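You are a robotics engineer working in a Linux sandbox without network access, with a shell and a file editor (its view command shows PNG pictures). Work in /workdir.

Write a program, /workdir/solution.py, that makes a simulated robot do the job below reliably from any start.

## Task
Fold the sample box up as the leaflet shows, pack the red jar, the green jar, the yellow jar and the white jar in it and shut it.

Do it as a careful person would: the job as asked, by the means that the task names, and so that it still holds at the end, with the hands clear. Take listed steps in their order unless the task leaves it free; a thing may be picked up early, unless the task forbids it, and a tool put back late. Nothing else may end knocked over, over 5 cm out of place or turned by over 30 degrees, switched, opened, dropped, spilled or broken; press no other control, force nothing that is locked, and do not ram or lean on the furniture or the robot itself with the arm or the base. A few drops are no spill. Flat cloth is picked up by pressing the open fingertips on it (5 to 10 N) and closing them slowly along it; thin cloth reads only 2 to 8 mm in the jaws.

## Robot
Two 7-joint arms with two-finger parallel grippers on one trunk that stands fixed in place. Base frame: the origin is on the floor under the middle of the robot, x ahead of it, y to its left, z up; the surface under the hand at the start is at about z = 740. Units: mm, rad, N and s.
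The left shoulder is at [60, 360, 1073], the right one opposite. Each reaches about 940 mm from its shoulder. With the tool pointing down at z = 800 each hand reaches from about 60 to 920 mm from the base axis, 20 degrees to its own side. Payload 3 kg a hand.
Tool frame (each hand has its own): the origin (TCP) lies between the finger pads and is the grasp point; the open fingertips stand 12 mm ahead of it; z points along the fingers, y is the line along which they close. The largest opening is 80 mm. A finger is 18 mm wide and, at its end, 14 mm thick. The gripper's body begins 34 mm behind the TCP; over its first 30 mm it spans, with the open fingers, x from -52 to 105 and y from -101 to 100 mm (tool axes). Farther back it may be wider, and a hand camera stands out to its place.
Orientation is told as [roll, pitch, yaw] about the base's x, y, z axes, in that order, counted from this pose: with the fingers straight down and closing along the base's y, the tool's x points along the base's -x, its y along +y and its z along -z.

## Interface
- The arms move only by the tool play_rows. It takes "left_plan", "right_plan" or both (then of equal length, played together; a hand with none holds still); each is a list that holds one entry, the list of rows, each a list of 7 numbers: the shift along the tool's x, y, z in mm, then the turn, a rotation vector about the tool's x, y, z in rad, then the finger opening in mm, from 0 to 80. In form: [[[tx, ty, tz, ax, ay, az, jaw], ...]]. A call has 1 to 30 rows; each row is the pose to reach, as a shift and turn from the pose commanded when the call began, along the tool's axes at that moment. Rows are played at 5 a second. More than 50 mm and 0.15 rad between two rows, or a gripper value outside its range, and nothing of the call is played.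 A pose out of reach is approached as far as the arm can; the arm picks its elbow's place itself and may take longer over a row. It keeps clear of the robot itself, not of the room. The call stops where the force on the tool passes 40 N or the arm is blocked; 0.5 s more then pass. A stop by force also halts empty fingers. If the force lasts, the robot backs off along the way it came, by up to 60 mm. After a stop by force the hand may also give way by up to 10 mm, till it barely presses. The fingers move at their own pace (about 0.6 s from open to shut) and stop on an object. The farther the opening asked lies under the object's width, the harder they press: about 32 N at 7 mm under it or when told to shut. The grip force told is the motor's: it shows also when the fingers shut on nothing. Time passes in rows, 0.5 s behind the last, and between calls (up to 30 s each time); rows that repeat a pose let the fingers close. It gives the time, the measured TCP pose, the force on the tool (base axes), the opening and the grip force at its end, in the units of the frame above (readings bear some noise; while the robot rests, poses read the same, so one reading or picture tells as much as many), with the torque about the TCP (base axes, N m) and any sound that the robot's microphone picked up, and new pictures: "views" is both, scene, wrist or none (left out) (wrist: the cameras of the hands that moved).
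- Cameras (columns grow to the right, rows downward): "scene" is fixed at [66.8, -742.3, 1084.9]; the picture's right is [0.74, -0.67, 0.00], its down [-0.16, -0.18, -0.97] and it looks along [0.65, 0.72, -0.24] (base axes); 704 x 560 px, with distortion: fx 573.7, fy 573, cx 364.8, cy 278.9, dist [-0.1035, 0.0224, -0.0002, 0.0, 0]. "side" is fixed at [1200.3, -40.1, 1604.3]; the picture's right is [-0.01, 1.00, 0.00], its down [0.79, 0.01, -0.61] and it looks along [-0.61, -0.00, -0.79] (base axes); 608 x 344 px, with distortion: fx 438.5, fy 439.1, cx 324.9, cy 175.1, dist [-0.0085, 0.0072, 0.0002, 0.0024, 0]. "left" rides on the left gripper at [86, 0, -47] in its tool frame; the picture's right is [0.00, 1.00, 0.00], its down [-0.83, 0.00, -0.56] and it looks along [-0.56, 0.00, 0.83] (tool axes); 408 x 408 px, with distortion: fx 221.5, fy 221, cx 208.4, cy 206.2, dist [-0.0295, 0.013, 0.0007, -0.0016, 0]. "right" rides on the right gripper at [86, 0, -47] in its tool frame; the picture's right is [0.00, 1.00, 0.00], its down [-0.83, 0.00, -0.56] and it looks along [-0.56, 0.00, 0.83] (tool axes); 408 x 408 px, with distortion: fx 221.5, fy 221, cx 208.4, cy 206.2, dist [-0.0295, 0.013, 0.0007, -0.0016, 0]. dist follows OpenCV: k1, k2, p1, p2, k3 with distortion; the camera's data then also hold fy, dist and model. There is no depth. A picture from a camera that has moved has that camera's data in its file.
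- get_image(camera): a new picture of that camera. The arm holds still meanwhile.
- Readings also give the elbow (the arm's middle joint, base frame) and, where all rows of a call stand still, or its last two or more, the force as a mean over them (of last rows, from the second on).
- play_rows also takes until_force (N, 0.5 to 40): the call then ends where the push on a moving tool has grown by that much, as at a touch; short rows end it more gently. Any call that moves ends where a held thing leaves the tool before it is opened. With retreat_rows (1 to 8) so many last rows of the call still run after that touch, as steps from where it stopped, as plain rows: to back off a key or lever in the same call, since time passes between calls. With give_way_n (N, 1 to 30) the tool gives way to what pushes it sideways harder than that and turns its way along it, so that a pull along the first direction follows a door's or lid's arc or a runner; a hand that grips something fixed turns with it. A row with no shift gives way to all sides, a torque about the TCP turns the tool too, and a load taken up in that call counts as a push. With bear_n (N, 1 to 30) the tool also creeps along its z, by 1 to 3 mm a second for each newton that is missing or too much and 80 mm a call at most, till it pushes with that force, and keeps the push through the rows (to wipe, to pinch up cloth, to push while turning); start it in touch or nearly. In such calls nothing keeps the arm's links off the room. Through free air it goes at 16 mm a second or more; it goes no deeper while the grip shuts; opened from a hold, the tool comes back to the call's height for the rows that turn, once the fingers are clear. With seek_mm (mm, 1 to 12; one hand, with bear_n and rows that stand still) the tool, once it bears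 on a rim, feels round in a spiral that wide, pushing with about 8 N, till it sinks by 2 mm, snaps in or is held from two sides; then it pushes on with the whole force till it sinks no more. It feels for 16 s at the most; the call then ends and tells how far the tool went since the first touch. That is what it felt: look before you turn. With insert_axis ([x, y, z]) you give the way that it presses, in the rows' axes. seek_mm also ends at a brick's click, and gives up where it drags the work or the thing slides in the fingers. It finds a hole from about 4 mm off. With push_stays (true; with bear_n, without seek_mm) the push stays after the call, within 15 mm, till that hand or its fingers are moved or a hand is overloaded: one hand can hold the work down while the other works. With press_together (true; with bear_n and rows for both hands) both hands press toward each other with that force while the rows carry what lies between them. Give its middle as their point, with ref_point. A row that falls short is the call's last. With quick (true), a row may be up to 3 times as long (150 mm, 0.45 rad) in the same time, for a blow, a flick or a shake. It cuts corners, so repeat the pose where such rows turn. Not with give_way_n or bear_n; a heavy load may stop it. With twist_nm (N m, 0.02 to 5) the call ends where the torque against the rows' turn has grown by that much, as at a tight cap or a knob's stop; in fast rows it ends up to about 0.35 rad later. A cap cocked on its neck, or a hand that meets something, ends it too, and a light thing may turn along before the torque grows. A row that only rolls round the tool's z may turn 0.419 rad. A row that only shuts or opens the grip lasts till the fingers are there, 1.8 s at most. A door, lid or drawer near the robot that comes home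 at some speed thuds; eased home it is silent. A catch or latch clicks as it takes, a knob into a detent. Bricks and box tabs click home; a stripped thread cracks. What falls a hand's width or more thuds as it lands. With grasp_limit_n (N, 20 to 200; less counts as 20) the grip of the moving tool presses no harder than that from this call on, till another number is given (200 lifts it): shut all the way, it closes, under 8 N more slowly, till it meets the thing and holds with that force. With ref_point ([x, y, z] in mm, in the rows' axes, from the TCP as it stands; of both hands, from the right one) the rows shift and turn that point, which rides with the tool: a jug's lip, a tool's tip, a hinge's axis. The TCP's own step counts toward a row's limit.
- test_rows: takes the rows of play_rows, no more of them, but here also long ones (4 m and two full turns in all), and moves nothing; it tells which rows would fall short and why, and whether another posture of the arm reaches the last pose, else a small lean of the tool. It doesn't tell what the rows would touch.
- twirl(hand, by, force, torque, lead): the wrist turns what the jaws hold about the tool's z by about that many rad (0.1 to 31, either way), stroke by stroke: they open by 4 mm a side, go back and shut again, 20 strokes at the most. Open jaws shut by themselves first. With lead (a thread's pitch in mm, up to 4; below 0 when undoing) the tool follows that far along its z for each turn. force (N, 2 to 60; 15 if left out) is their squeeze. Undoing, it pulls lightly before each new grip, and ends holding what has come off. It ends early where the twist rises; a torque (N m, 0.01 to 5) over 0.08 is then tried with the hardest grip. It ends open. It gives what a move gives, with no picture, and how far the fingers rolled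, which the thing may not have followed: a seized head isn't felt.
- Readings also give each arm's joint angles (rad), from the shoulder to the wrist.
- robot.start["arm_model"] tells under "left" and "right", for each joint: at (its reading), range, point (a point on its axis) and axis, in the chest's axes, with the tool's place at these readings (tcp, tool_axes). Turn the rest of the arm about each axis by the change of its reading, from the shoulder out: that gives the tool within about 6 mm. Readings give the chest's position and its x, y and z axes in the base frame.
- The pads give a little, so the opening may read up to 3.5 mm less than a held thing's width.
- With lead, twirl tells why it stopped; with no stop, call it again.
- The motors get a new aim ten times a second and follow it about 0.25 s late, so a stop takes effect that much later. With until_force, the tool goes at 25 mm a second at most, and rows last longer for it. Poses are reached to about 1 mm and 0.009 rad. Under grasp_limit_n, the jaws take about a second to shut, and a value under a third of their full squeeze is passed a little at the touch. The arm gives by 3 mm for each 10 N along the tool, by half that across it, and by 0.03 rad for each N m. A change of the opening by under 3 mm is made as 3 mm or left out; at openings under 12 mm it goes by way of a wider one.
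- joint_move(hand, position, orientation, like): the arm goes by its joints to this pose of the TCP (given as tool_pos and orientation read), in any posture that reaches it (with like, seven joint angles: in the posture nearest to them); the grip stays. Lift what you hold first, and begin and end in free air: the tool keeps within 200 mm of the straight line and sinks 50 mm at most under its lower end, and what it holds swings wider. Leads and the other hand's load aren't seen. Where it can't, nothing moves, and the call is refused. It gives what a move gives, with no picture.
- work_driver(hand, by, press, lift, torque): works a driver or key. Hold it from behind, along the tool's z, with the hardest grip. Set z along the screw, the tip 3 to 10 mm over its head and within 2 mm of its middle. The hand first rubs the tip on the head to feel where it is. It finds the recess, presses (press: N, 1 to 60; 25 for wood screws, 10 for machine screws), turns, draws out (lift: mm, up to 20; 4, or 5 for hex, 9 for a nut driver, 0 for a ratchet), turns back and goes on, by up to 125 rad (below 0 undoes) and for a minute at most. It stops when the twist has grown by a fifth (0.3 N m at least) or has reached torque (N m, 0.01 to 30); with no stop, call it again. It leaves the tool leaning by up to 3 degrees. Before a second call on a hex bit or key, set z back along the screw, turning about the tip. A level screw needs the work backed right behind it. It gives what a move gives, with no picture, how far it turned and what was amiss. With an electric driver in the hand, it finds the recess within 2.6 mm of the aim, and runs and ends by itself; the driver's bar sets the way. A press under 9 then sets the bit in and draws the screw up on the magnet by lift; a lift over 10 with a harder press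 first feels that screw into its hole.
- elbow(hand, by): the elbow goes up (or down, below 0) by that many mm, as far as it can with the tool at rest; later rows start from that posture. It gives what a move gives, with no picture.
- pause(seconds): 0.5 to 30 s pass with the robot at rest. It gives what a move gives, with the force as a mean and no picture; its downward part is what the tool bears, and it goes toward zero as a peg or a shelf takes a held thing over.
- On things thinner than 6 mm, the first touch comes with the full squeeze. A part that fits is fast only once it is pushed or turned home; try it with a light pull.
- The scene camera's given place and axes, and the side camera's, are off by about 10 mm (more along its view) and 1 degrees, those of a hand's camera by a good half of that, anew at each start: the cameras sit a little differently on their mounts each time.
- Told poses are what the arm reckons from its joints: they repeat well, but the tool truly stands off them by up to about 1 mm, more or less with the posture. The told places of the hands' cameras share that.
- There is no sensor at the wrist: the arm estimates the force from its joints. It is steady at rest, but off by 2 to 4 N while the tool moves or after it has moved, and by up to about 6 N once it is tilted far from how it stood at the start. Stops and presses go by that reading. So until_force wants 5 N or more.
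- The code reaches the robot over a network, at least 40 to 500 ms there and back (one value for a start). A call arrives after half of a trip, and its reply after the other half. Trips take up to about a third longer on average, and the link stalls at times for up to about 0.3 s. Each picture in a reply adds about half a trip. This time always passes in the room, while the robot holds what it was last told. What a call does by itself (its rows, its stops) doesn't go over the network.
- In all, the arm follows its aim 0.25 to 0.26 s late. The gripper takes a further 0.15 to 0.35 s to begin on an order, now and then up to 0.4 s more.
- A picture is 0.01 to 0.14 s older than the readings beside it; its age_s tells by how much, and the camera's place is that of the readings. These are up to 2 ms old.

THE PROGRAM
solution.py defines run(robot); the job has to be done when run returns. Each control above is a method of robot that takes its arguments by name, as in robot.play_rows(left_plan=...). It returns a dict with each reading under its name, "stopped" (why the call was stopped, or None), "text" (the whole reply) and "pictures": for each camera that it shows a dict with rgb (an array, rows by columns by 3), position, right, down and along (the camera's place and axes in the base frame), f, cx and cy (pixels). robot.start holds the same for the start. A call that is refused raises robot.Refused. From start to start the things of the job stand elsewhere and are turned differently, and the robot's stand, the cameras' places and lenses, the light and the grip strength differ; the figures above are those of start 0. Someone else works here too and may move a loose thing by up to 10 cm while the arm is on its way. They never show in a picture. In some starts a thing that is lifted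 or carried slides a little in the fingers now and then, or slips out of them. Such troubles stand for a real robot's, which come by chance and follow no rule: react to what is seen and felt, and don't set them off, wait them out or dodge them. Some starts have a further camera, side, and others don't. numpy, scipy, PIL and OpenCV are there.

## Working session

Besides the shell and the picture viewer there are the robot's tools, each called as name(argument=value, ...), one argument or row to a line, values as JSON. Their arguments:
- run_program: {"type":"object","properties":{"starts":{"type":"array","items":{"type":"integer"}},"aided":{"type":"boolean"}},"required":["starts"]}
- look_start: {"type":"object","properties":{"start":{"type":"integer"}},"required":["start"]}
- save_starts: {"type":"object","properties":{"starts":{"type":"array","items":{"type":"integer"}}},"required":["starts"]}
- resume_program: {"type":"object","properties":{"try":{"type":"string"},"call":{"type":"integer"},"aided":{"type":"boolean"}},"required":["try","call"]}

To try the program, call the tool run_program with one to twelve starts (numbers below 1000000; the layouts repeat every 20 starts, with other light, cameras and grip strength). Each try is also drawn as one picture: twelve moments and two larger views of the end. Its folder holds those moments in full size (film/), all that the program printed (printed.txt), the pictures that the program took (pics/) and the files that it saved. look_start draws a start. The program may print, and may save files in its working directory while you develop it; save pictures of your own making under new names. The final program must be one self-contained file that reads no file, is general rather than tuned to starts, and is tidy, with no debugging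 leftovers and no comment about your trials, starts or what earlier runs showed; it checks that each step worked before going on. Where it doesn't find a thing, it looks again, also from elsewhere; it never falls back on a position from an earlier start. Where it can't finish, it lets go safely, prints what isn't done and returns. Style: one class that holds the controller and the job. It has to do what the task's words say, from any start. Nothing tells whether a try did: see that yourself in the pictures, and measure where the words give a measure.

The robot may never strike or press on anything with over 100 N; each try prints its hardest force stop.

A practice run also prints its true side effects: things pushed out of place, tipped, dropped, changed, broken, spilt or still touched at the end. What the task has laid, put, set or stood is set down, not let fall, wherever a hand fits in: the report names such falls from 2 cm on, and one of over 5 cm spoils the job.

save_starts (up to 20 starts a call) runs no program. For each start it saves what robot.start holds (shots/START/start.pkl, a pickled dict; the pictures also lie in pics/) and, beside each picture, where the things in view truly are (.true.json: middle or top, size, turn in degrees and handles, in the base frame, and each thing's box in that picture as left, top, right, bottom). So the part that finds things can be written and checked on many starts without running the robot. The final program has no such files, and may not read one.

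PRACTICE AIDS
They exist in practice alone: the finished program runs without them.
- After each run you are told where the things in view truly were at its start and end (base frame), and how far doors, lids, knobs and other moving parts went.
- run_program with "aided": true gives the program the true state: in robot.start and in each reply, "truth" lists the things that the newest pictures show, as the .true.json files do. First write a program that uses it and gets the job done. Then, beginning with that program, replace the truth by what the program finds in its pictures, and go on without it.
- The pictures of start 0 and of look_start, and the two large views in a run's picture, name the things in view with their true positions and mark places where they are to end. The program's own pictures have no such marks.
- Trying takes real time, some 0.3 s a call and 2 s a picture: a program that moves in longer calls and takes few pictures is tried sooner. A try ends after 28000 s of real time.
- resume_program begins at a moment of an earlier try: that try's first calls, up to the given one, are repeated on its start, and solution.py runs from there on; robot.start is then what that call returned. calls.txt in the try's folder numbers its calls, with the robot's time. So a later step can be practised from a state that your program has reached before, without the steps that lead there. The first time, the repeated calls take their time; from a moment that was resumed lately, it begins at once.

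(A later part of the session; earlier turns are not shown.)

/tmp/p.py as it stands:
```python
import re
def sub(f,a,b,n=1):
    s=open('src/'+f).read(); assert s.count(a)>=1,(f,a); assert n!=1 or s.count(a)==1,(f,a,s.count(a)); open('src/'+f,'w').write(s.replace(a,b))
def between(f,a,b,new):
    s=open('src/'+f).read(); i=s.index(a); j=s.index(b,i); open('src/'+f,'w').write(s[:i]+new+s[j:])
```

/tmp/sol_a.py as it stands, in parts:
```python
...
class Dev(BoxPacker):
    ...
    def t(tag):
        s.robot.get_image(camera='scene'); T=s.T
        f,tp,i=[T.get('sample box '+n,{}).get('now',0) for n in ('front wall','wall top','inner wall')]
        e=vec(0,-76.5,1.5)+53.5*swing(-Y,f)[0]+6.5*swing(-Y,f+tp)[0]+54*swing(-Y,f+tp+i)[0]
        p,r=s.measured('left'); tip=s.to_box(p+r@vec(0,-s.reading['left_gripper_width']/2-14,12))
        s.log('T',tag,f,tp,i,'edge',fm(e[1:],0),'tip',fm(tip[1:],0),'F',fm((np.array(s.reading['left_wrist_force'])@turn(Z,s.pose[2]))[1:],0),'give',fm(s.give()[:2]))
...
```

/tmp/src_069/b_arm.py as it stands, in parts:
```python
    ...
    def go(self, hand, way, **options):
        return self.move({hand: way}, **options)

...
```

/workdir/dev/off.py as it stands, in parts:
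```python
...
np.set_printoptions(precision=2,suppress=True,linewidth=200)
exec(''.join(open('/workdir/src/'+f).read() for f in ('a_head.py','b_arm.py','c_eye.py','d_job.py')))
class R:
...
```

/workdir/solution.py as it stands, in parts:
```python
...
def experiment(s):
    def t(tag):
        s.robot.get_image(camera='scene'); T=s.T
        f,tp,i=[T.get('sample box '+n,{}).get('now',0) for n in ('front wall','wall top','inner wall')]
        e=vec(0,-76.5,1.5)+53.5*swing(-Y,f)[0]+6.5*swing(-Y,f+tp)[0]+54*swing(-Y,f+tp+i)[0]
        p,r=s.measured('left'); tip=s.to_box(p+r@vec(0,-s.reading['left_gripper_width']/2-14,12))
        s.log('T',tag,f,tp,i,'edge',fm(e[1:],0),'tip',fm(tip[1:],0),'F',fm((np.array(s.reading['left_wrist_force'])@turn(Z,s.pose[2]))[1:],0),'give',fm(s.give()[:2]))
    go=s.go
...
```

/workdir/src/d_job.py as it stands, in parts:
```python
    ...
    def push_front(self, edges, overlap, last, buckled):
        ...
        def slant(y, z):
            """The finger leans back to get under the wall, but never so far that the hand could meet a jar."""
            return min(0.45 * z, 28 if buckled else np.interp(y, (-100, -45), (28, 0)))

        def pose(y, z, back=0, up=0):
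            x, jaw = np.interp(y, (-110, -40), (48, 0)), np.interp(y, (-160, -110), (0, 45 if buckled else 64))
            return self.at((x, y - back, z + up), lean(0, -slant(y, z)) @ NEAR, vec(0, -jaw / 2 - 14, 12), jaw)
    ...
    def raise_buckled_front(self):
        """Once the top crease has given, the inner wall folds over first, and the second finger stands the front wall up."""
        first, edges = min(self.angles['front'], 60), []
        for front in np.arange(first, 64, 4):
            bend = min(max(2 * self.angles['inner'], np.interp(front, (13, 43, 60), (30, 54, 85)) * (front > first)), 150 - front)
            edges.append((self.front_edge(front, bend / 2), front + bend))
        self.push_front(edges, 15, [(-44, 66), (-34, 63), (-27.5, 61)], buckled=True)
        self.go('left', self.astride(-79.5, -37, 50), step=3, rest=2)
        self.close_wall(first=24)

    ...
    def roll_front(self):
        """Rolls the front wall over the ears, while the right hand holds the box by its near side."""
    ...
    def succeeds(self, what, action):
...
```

View /workdir/runs/070_start46/film.png

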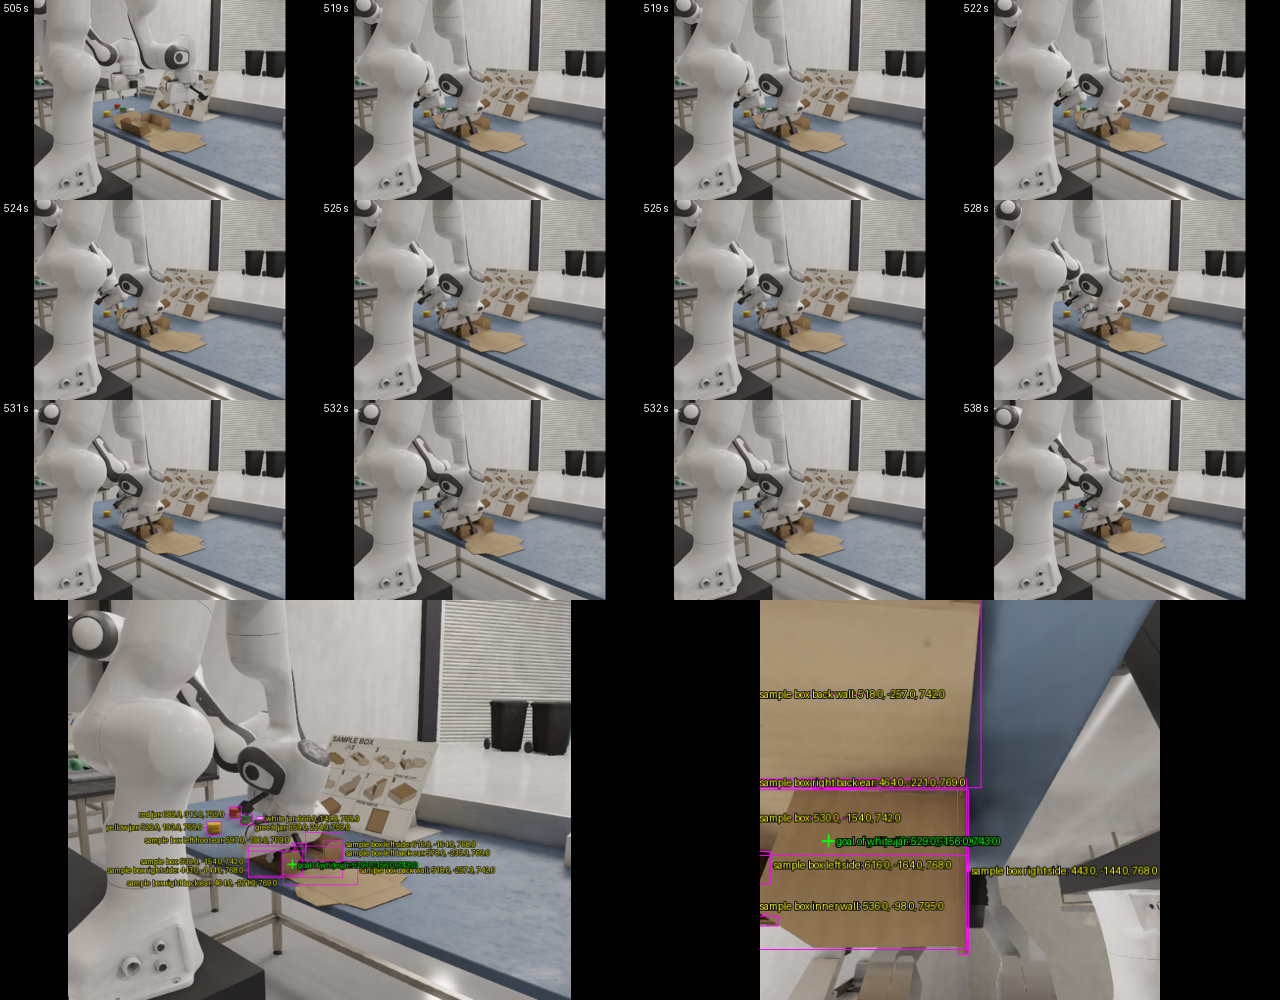

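```bash
cd /workdir && python3 - <<'E'
import sys; sys.path.insert(0,'/tmp')
from p import *
sub('d_job.py',"return min(0.45 * z, 28 if buckled else np.interp(y, (-100, -45), (28, 0)))","return min(0.5 * z, 40) if buckled else min(0.45 * z, np.interp(y, (-100, -45), (28, 0)))")
sub('d_job.py',"(0, 45 if buckled else 64)","(0, 50 if buckled else 64)")
sub('d_job.py',"""        first, edges = min(self.angles['front'], 60), []
        for front in np.arange(first, 64, 4):
            bend = min(max(2 * self.angles['inner'], np.interp(front, (13, 43, 60), (30, 54, 85)) * (front > first)), 150 - front)""","""        first, edges = min(self.angles['front'], 50), []
        for front in np.arange(first, 51, 4):
            bend = min(max(2 * self.angles['inner'], np.interp(front, (13, 43, 50), (30, 58, 75)) * (front > first)), 130 - front)""")
sub('d_job.py',"[(-44, 66), (-34, 63), (-27.5, 61)]","[(-72, 77), (-58, 76), (-51, 80), (-40, 85), (-30.5, 87)]")
E
dev/x runs/064_start46/state_255.pkl < /tmp/exp_roll.txt
```

```text
(no output)
```

resume_program(
  try="064_start46",
  call=255,
  aided=true,
)

```text
start 46: the program crashed; ended at 539 s after 24 calls; force stops 1, the hardest at 43 N; side effects: sample box front is still touched; sample box inner is still touched; sample box right side is still touched; picture: runs/071_start46/film.png
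truly, at the start (base frame, mm): sample box middle [577.0, -138.0, 741.0], turned -151.0 degrees; red jar middle [685.0, 312.0, 755.0], turned 26.0 degrees; sample box inside top [577.0, -140.0, 743.0], turned -151.0 degrees; green jar middle [659.0, 214.0, 755.0], turned -39.0 degrees; yellow jar middle [526.0, 193.0, 755.0], turned -99.0 degrees; white jar middle [666.0, 142.0, 755.0], turned 10.0 degrees; sample box right side middle [478.0, -194.0, 741.0], turned to -0.0 degrees (shut 90.0, open 0.0); sample box right back ear middle [528.0, -283.0, 741.0], turned to 0.0 degrees (shut 90.0, open 0.0); sample box right front ear middle [428.0, -105.0, 741.0], turned to -0.0 degrees (shut 90.0, open 0.0); sample box back wall middle [627.0, -228.0, 741.0], turned to -0.0 degrees (shut 90.0, open 0.0); sample box front wall middle [526.0, -48.0, 741.0], turned to -0.0 degrees (shut 90.0, open 0.0); sample box wall top middle [511.0, -22.0, 741.0], turned to -0.0 degrees (shut 90.0, open 0.0); sample box right lid wing middle [588.0, -367.0, 741.0], turned to 0.0 degrees (shut 90.0, open 0.0); sample box inner wall middle [497.0, 3.0, 741.0], turned to -0.0 degrees (shut 90.0, open 0.0); sample box left side middle [675.0, -83.0, 741.0], turned to -0.0 degrees (shut 90.0, open 0.0); sample box lid middle [675.0, -314.0, 741.0], turned to 0.0 degrees (shut 90.0, open 0.0)
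truly, at the end (base frame, mm): sample box middle [527.0, -148.0, 742.0], turned 177.0 degrees; red jar middle [685.0, 312.0, 755.0], turned 26.0 degrees; sample box inside top [527.0, -150.0, 743.0], turned 177.0 degrees; green jar middle [659.0, 214.0, 755.0], turned -39.0 degrees; yellow jar middle [526.0, 193.0, 755.0], turned -99.0 degrees; white jar middle [666.0, 142.0, 755.0], turned 10.0 degrees; sample box wall top middle [532.0, -76.0, 795.0], turned to 82.2 degrees (shut 90.0, open 0.0); sample box inner wall middle [530.0, -105.0, 791.0], turned to 16.9 degrees (shut 90.0, open 0.0); sample box front wall middle [532.0, -72.0, 768.0], turned to 90.6 degrees (shut 90.0, open 0.0); sample box right back ear middle [465.0, -218.0, 769.0], turned to 88.5 degrees (shut 90.0, open 0.0); sample box right side middle [440.0, -143.0, 768.0], turned to 88.6 degrees (shut 90.0, open 0.0); sample box right front ear middle [474.0, -73.0, 769.0], turned to 93.0 degrees (shut 90.0, open 0.0); sample box left front ear middle [589.0, -86.0, 768.0], turned to 104.7 degrees (shut 90.0, open 0.0); sample box left side middle [614.0, -153.0, 768.0], turned to 89.9 degrees (shut 90.0, open 0.0); sample box back wall middle [521.0, -251.0, 742.0], turned to -0.1 degrees (shut 90.0, open 0.0); sample box left back ear middle [580.0, -226.0, 768.0], turned to 86.3 degrees (shut 90.0, open 0.0)
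truly, parts that move: sample box right side turns from 90 (shut) to 0 (open) degrees: -0 at the start, -0 to 88.7 on the way, 88.6 at the end; sample box right back ear turns from 90 (shut) to 0 (open) degrees: 0 at the start, 0 to 88.5 on the way, 88.5 at the end; sample box right front ear turns from 90 (shut) to 0 (open) degrees: -0 at the start, -0 to 93 on the way, 93 at the end; sample box back wall turns from 90 (shut) to 0 (open) degrees: -0 at the start, -0.4 to -0 on the way, -0.1 at the end; sample box front wall turns from 90 (shut) to 0 (open) degrees: -0 at the start, -0 to 90.6 on the way, 90.6 at the end; sample box wall top turns from 90 (shut) to 0 (open) degrees: -0 at the start, -0 to 88 on the way, 82.2 at the end; sample box right lid wing turns from 90 (shut) to 0 (open) degrees: 0 at the start, 0 to 0.2 on the way, 0.2 at the end; sample box inner wall turns from 90 (shut) to 0 (open) degrees: -0 at the start, -0 to 22.8 on the way, 16.9 at the end
Traceback (most recent call last):
  File "solution.py", line 1443, in run
    d.run(); d.log('end')
    ~~~~~^^
  File "solution.py", line 1463, in experiment
    s.roll_front(); t('end'); s.log('clicks',s.clicks)
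    ~~~~~~~~~~~~^^
  File "solution.py", line 1016, in roll_front
    self.raise_buckled_front()
    ~~~~~~~~~~~~~~~~~~~~~~~~^^
  File "solution.py", line 970, in raise_buckled_front
    self.close_wall(first=24)
    ~~~~~~~~~~~~~~~^^^^^^^^^^
  File "solution.py", line 981, in close_wall
    self.go('left', self.astride(-79.5 - np.interp(a, (16, 32), (18, 0)) * (first == 8), inside, z), step=3, rest=2)
    ~~~~~~~^^^^^^^^^^^^^^^^^^^^^^^^^^^^^^^^^^^^^^^^^^^^^^^^^^^^^^^^^^^^^^^^^^^^^^^^^^^^^^^^^^^^^^^^^^^^^^^^^^^^^^^^^
  File "solution.py", line 1461, in stepwise
    else: return go(hand,way,**o)
                 ~~^^^^^^^^^^^^^^
  File "solution.py", line 224, in go
    return self.move({hand: way}, **options)
           ~~~~~~~~~^^^^^^^^^^^^^^^^^^^^^^^^
  File "solution.py", line 218, in move
    raise RuntimeError('a hand ran into something')
RuntimeError: a hand ran into something
```

```bash
cd /workdir && cat runs/071_start46/log.txt | cut -c1-160; grep -v get_image runs/071_start46/trace.txt | tail -24 | cut -c1-200
```

```text
[6 516s]   edge (-174,53) (13,14) q0.00
[9 519s] T ready 10.1 27.6 3.0 edge (-175,50) tip (-185,39) F (-3,2) give (0.0,0.1)
[11 522s] T 0 20.3 34.3 6.2 edge (-157,72) tip (-151,60) F (-4,-2) give (-0.1,-0.4)
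[13 523s] T 3 31.1 44.7 8.5 edge (-129,89) tip (-129,76) F (-4,-0) give (0.0,-0.5)
[15 526s] T 6 42.6 55.9 11.9 edge (-96,95) tip (-100,83) F (-5,3) give (0.3,-0.5)
[17 529s] T 9 48.9 88.0 12.2 edge (-61,74) tip (-58,77) F (-6,1) give (-0.1,-0.6)
[19 531s] T 12 79.9 63.4 8.5 edge (-33,84) tip (-31,88) F (-7,1) give (0.4,-0.7)
[24 538s]   stop play<stepwise<close_wall stopped in row 2 (left hand): the force on the tool passed its limit at 43 N (the readings are from 
1 508.0 play_rows play<stepwise<roll_front L(48.2,-215.4,122.2)F(0,-1,1)w0q0.1 R(0.6,247.4,152.2)F(-1,-0,-1)w80q0.1  
2 509.9 play_rows play<stepwise<pinch_near_side L(47.9,-215.5,122.2)F(1,-1,0)w0q0.1 R(105.3,80.0,101.4)F(-1,1,0)w36q0.3  
4 511.8 play_rows play<stepwise<pinch_near_side L(48.1,-215.6,122.2)F(1,-1,1)w0q0.1 R(93.5,46.7,41.7)F(-4,-0,-1)w36q0.3  
5 513.7 play_rows play<stepwise<grip L(48.0,-215.5,122.2)F(1,-1,1)w0q0.1 R(93.6,46.5,40.8)F(-3,-0,-1)w3q0.3  
6 515.8 play_rows play<stepwise<pinch_near_side L(47.9,-215.6,122.2)F(1,-1,1)w0q0.1 R(86.4,46.0,42.2)F(-3,-0,-0)w3q0.3  
7 517.4 play_rows play<stepwise<push_front L(47.6,-205.7,66.2)F(1,-3,2)w0q0.4 R(86.5,45.9,42.3)F(-3,1,-1)w3q0.3  
8 518.7 play_rows play<stepwise<push_front L(48.3,-201.9,45.9)F(2,-3,2)w0q0.4 R(86.4,45.9,42.2)F(-2,1,-1)w3q0.3  
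10 521.7 play_rows play<stepwise<push_front L(48.0,-173.0,60.9)F(1,-4,-2)w10q0.7 R(86.5,46.4,42.2)F(-3,2,-2)w3q0.3  
12 523.3 play_rows play<stepwise<push_front L(47.2,-159.5,67.2)F(1,-4,-0)w31q0.9 R(86.4,46.5,42.4)F(-4,2,-0)w3q0.3  
14 525.7 play_rows play<stepwise<push_front L(41.7,-138.1,67.1)F(4,-5,3)w51q0.9 R(86.1,46.5,42.7)F(-5,3,1)w3q0.3  
16 528.6 play_rows play<stepwise<push_front L(11.6,-96.7,62.1)F(2,-6,1)w51q0.8 R(86.5,46.6,42.2)F(-4,3,-1)w3q0.3  
18 530.9 play_rows play<stepwise<push_front L(-0.4,-69.1,71.4)F(0,-7,1)w52q0.7 R(86.0,46.7,42.8)F(-4,3,-1)w3q0.3  
20 533.8 play_rows play<stepwise<raise_buckled_front L(-0.9,-57.7,64.7)F(2,-2,5)w42q-0.1 R(86.4,46.7,41.9)F(-5,2,-1)w3q0.3  
21 535.4 play_rows play<stepwise<close_wall L(-0.7,-56.7,62.5)F(6,-5,19)w42q-0.1 R(86.3,46.8,41.5)F(-6,3,-1)w3q0.3  
22 536.9 play_rows play<stepwise<close_wall L(-1.0,-56.5,61.7)F(8,-8,29)w42q-0.1 R(86.4,46.9,41.5)F(-6,3,-1)w3q0.3  
23 538.4 play_rows play<stepwise<close_wall L(-1.1,-56.3,60.8)F(9,-8,37)w42q-0.1 R(86.5,46.9,41.5)F(-6,3,-1)w3q0.3  
24 539.3 play_rows play<stepwise<close_wall L(-1.7,-55.5,63.2)F(2,-2,5)w39q-0.1 R(86.5,47.2,41.4)F(-2,1,-0)w3q0.3 stopped in row 2 (left hand): the force on the tool passed its limit at 43 N (the read
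```

```bash
cd /workdir && python3 - <<'E'
import sys; sys.path.insert(0,'/tmp')
from p import *
sub('d_job.py',"[(-72, 77), (-58, 76), (-51, 80), (-40, 85), (-30.5, 87)]","[(-72, 78), (-58, 78), (-50, 82), (-39, 87), (-25, 89)]")
E
sed -i "s/s.log('T',tag,f,tp,i,/s.log('T',tag,f,tp,i,'ears',[T.get('sample box '+n,{}).get('now') for n in ('left front ear','right front ear','left side')],/" /tmp/exp_roll.txt
python3 - <<'E'
s=open('/tmp/exp_roll.txt').read()
s=s.replace("    else: return go(hand,way,**o)","    elif o.get('step')==3 and o.get('rest')==2: go(hand,way,**o); t('c')\n    else: return go(hand,way,**o)")
s=s.replace("s.roll_front(); t('end')","s.succeeds('roll',s.roll_front); t('end')")
open('/tmp/exp_roll.txt','w').write(s)
E
dev/x runs/064_start46/state_255.pkl < /tmp/exp_roll.txt
```

```text
(no output)
```

resume_program(
  try="064_start46",
  call=255,
  aided=true,
)

```text
start 46: the program ran to its end; ended at 583 s after 52 calls; force stops 0; side effects: none; picture: runs/072_start46/film.png
truly, at the start (base frame, mm): sample box middle [577.0, -138.0, 741.0], turned -151.0 degrees; red jar middle [685.0, 312.0, 755.0], turned 26.0 degrees; sample box inside top [577.0, -140.0, 743.0], turned -151.0 degrees; green jar middle [659.0, 214.0, 755.0], turned -39.0 degrees; yellow jar middle [526.0, 193.0, 755.0], turned -99.0 degrees; white jar middle [666.0, 142.0, 755.0], turned 10.0 degrees; sample box right side middle [478.0, -194.0, 741.0], turned to -0.0 degrees (shut 90.0, open 0.0); sample box right back ear middle [528.0, -283.0, 741.0], turned to 0.0 degrees (shut 90.0, open 0.0); sample box right front ear middle [428.0, -105.0, 741.0], turned to -0.0 degrees (shut 90.0, open 0.0); sample box back wall middle [627.0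, -228.0, 741.0], turned to -0.0 degrees (shut 90.0, open 0.0); sample box front wall middle [526.0, -48.0, 741.0], turned to -0.0 degrees (shut 90.0, open 0.0); sample box wall top middle [511.0, -22.0, 741.0], turned to -0.0 degrees (shut 90.0, open 0.0); sample box right lid wing middle [588.0, -367.0, 741.0], turned to 0.0 degrees (shut 90.0, open 0.0); sample box inner wall middle [497.0, 3.0, 741.0], turned to -0.0 degrees (shut 90.0, open 0.0); sample box left side middle [675.0, -83.0, 741.0], turned to -0.0 degrees (shut 90.0, open 0.0); sample box lid middle [675.0, -314.0, 741.0], turned to 0.0 degrees (shut 90.0, open 0.0)
truly, at the end (base frame, mm): sample box middle [525.0, -145.0, 742.0], turned 178.0 degrees; red jar middle [685.0, 312.0, 755.0], turned 26.0 degrees; sample box inside top [525.0, -146.0, 743.0], turned 178.0 degrees; green jar middle [659.0, 214.0, 755.0], turned -39.0 degrees; yellow jar middle [526.0, 193.0, 755.0], turned -99.0 degrees; white jar middle [666.0, 142.0, 755.0], turned 10.0 degrees; sample box wall top middle [528.0, -71.0, 795.0], turned to 88.3 degrees (shut 90.0, open 0.0); sample box inner wall middle [528.0, -75.0, 769.0], turned to 90.9 degrees (shut 90.0, open 0.0); sample box front wall middle [528.0, -68.0, 768.0], turned to 89.5 degrees (shut 90.0, open 0.0); sample box left front ear middle [586.0, -73.0, 768.0], turned to 89.6 degrees (shut 90.0, open 0.0); sample box right front ear middle [470.0, -69.0, 768.0], turned to 89.6 degrees (shut 90.0, open 0.0); sample box right back ear middle [465.0, -217.0, 769.0], turned to 88.4 degrees (shut 90.0, open 0.0); sample box right side middle [439.0, -142.0, 768.0], turned to 89.1 degrees (shut 90.0, open 0.0); sample box left side middle [612.0, -148.0, 768.0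], turned to 89.2 degrees (shut 90.0, open 0.0); sample box back wall middle [522.0, -248.0, 742.0], turned to -0.2 degrees (shut 90.0, open 0.0); sample box right lid wing middle [416.0, -345.0, 742.0], turned to 0.2 degrees (shut 90.0, open 0.0)
truly, parts that move: sample box right side turns from 90 (shut) to 0 (open) degrees: -0 at the start, -0 to 89.9 on the way, 89.1 at the end; sample box right back ear turns from 90 (shut) to 0 (open) degrees: 0 at the start, 0 to 88.5 on the way, 88.4 at the end; sample box right front ear turns from 90 (shut) to 0 (open) degrees: -0 at the start, -0 to 90.9 on the way, 89.6 at the end; sample box back wall turns from 90 (shut) to 0 (open) degrees: -0 at the start, -0.5 to 0.6 on the way, -0.2 at the end; sample box front wall turns from 90 (shut) to 0 (open) degrees: -0 at the start, -0 to 90.5 on the way, 89.5 at the end; sample box wall top turns from 90 (shut) to 0 (open) degrees: -0 at the start, -0 to 96.2 on the way, 88.3 at the end; sample box right lid wing turns from 90 (shut) to 0 (open) degrees: 0 at the start, 0 to 0.2 on the way, 0.2 at the end; sample box inner wall turns from 90 (shut) to 0 (open) degrees: -0 at the start, -0 to 109.2 on the way, 90.9 at the end
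```

```bash
cd /workdir && cat runs/072_start46/log.txt | cut -c1-160
```

```text
[6 516s]   edge (-174,53) (13,14) q0.00
[9 519s] T ready 10.1 27.6 3.0 ears [84.8, 85.6, None] edge (-175,50) tip (-185,39) F (-3,2) give (0.0,0.1)
[11 522s] T 0 20.0 34.5 6.3 ears [84.8, 85.6, None] edge (-157,72) tip (-150,59) F (-4,-2) give (-0.2,-0.5)
[13 523s] T 3 31.6 44.1 8.4 ears [84.8, 85.6, None] edge (-129,90) tip (-129,76) F (-4,1) give (0.0,-0.5)
[15 526s] T 6 42.8 55.8 11.7 ears [84.8, 85.6, None] edge (-96,95) tip (-100,83) F (-4,1) give (0.2,-0.5)
[17 529s] T 9 51.9 83.8 12.5 ears [84.7, 85.8, 75.6] edge (-59,77) tip (-59,79) F (-6,1) give (-0.1,-0.6)
[19 531s] T 12 87.6 54.6 7.4 ears [101.0, 89.4, 75.8] edge (-27,86) tip (-25,89) F (-6,1) give (0.0,-0.7)
[21 534s] T c 88.9 83.6 14.1 ears [107.9, 89.7, 89.8] edge (-17,50) tip (-21,53) F (-1,5) give (0.1,-0.4)
[23 535s] T c 89.6 85.4 17.3 ears [107.2, 90.5, 91.5] edge (-18,44) tip (-20,49) F (-4,15) give (0.1,-0.5)
[25 537s] T c 89.8 82.5 23.3 ears [106.1, 90.9, 91.5] edge (-18,41) tip (-20,47) F (-6,20) give (0.0,-0.5)
[27 539s] T c 90.0 85.4 45.5 ears [92.4, 89.6, 88.8] edge (-29,20) tip (-25,31) F (-3,4) give (-0.3,0.0)
[29 541s] T c 89.6 90.9 47.7 ears [91.6, 89.6, 89.3] edge (-34,15) tip (-28,25) F (-2,5) give (-0.2,0.0)
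[31 542s] T c 89.2 94.5 52.2 ears [90.8, 89.5, 89.8] edge (-40,10) tip (-32,21) F (-1,5) give (-0.2,0.1)
[33 544s] T c 88.7 96.2 58.1 ears [90.0, 89.7, 90.0] edge (-47,6) tip (-37,17) F (-2,4) give (-0.4,0.0)
[45 564s]   heard click, click
[52 583s] T end 89.5 88.3 90.9 ears [89.6, 89.6, 89.2] edge (-69,1) tip (-40,88) F (-2,1) give (0.0,0.0)
[52 583s] clicks 2
[52 583s] end
```

```bash
cd /workdir && tail -2 runs/071_start46/calls.txt | cut -c1-200; (echo "s.let_go(); s.look_at_wall()"; cat /tmp/exp_roll.txt) | dev/x runs/064_start46/state_255.pkl
```

```text
278 538.4 s play_rows
279 539.3 s play_rows
```

resume_program(
  try="071_start46",
  call=279,
  aided=true,
)

```text
start 46: the program ran to its end; ended at 629 s after 55 calls; force stops 1, the hardest at 43 N; side effects: none; picture: runs/073_start46/film.png
truly, at the start (base frame, mm): sample box middle [577.0, -138.0, 741.0], turned -151.0 degrees; red jar middle [685.0, 312.0, 755.0], turned 26.0 degrees; sample box inside top [577.0, -140.0, 743.0], turned -151.0 degrees; green jar middle [659.0, 214.0, 755.0], turned -39.0 degrees; yellow jar middle [526.0, 193.0, 755.0], turned -99.0 degrees; white jar middle [666.0, 142.0, 755.0], turned 10.0 degrees; sample box right side middle [478.0, -194.0, 741.0], turned to -0.0 degrees (shut 90.0, open 0.0); sample box right back ear middle [528.0, -283.0, 741.0], turned to 0.0 degrees (shut 90.0, open 0.0); sample box right front ear middle [428.0, -105.0, 741.0], turned to -0.0 degrees (shut 90.0, open 0.0); sample box back wall middle [627.0, -228.0, 741.0], turned to -0.0 degrees (shut 90.0, open 0.0); sample box front wall middle [526.0, -48.0, 741.0], turned to -0.0 degrees (shut 90.0, open 0.0); sample box wall top middle [511.0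, -22.0, 741.0], turned to -0.0 degrees (shut 90.0, open 0.0); sample box right lid wing middle [588.0, -367.0, 741.0], turned to 0.0 degrees (shut 90.0, open 0.0); sample box inner wall middle [497.0, 3.0, 741.0], turned to -0.0 degrees (shut 90.0, open 0.0); sample box left side middle [675.0, -83.0, 741.0], turned to -0.0 degrees (shut 90.0, open 0.0); sample box lid middle [675.0, -314.0, 741.0], turned to 0.0 degrees (shut 90.0, open 0.0)
truly, at the end (base frame, mm): sample box middle [526.0, -145.0, 742.0], turned 178.0 degrees; red jar middle [685.0, 312.0, 755.0], turned 26.0 degrees; sample box inside top [526.0, -146.0, 743.0], turned 178.0 degrees; green jar middle [659.0, 214.0, 755.0], turned -39.0 degrees; yellow jar middle [526.0, 193.0, 755.0], turned -99.0 degrees; white jar middle [666.0, 142.0, 755.0], turned 10.0 degrees; sample box wall top middle [529.0, -71.0, 795.0], turned to 87.5 degrees (shut 90.0, open 0.0); sample box inner wall middle [528.0, -75.0, 769.0], turned to 91.7 degrees (shut 90.0, open 0.0); sample box front wall middle [529.0, -68.0, 768.0], turned to 89.5 degrees (shut 90.0, open 0.0); sample box left front ear middle [586.0, -74.0, 768.0], turned to 89.6 degrees (shut 90.0, open 0.0); sample box right front ear middle [471.0, -69.0, 768.0], turned to 89.6 degrees (shut 90.0, open 0.0); sample box right back ear middle [466.0, -217.0, 768.0], turned to 88.4 degrees (shut 90.0, open 0.0); sample box right side middle [439.0, -142.0, 768.0], turned to 89.1 degrees (shut 90.0, open 0.0); sample box left side middle [613.0, -148.0, 768.0], turned to 89.1 degrees (shut 90.0, open 0.0); sample box back wall middle [522.0, -248.0, 742.0], turned to -0.0 degrees (shut 90.0, open 0.0); sample box right lid wing middle [416.0, -345.0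, 742.0], turned to 0.2 degrees (shut 90.0, open 0.0)
truly, parts that move: sample box right side turns from 90 (shut) to 0 (open) degrees: -0 at the start, -0 to 90 on the way, 89.1 at the end; sample box right back ear turns from 90 (shut) to 0 (open) degrees: 0 at the start, 0 to 88.5 on the way, 88.4 at the end; sample box right front ear turns from 90 (shut) to 0 (open) degrees: -0 at the start, -0 to 92.7 on the way, 89.6 at the end; sample box back wall turns from 90 (shut) to 0 (open) degrees: -0 at the start, -0.4 to 0.5 on the way, -0 at the end; sample box front wall turns from 90 (shut) to 0 (open) degrees: -0 at the start, -0 to 90.6 on the way, 89.5 at the end; sample box wall top turns from 90 (shut) to 0 (open) degrees: -0 at the start, -0 to 97.2 on the way, 87.5 at the end; sample box right lid wing turns from 90 (shut) to 0 (open) degrees: 0 at the start, 0 to 0.2 on the way, 0.2 at the end; sample box inner wall turns from 90 (shut) to 0 (open) degrees: -0 at the start, -0 to 109.4 on the way, 91.7 at the end
```

```bash
cd /workdir && cat runs/073_start46/log.txt | cut -c1-160
```

```text
[0 539s]   TROUBLE None
[7 550s] look q0.94 (526,-145,178) err(0.8,-1.4)y0.7 fs=79/79 ns=77/79 fro=50/49 inn=29/8
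[13 563s]   edge (-93,100) (50,29) q0.94
[16 566s] T ready 49.1 48.0 8.1 ears [85.0, 86.2, 79.4] edge (-97,100) tip (-113,86) F (-4,0) give (0.1,0.1)
[18 569s] T 0 71.5 65.0 10.3 ears [85.1, 88.1, 79.3] edge (-44,86) tip (-58,79) F (-3,2) give (0.3,0.0)
[20 572s] T 3 90.5 49.2 8.8 ears [99.9, 90.0, 79.0] edge (-25,87) tip (-25,89) F (-7,-1) give (0.1,-1.0)
[22 575s] T c 88.5 83.1 17.3 ears [99.8, 89.5, 89.2] edge (-18,48) tip (-22,51) F (-3,4) give (0.1,1.0)
[24 576s] T c 90.3 90.5 20.0 ears [97.5, 91.0, 91.2] edge (-19,36) tip (-22,43) F (-2,4) give (0.3,0.9)
[26 578s] T c 90.5 91.6 24.7 ears [96.7, 91.2, 91.5] edge (-21,30) tip (-21,39) F (-4,6) give (0.3,0.9)
[28 580s] T c 89.7 96.3 31.4 ears [91.9, 89.8, 90.2] edge (-27,22) tip (-25,32) F (0,3) give (0.1,1.0)
[30 582s] T c 89.7 97.2 38.2 ears [90.9, 89.6, 90.1] edge (-32,16) tip (-27,26) F (-1,5) give (0.0,1.1)
[32 584s] T c 89.7 96.9 48.5 ears [89.6, 89.6, 90.0] edge (-39,10) tip (-31,21) F (-2,3) give (-0.1,0.8)
[34 586s] T c 89.7 97.1 57.2 ears [89.6, 89.6, 90.0] edge (-47,6) tip (-37,17) F (-3,5) give (-0.2,0.9)
[48 610s]   heard click, click
[55 629s] T end 89.5 87.5 91.7 ears [89.6, 89.6, 89.1] edge (-69,1) tip (-39,88) F (-2,-1) give (0.0,0.0)
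[55 629s] clicks 2
[55 629s] end
```

```bash
cd /workdir && dev/mk && ls start0/pics shots | head -40; ls /tmp/*.png | head -40
```

```text
shots:
0
1
10
11
12
13
14
15
16
17
18
19
2
3
4
5
6
7
8
9

start0/pics:
000_left.json
000_left.png
000_right.json
000_right.png
000_scene.json
000_scene.png
000_side.json
000_side.png
/tmp/a.png
/tmp/g.png
/tmp/m.png
/tmp/r.png
```

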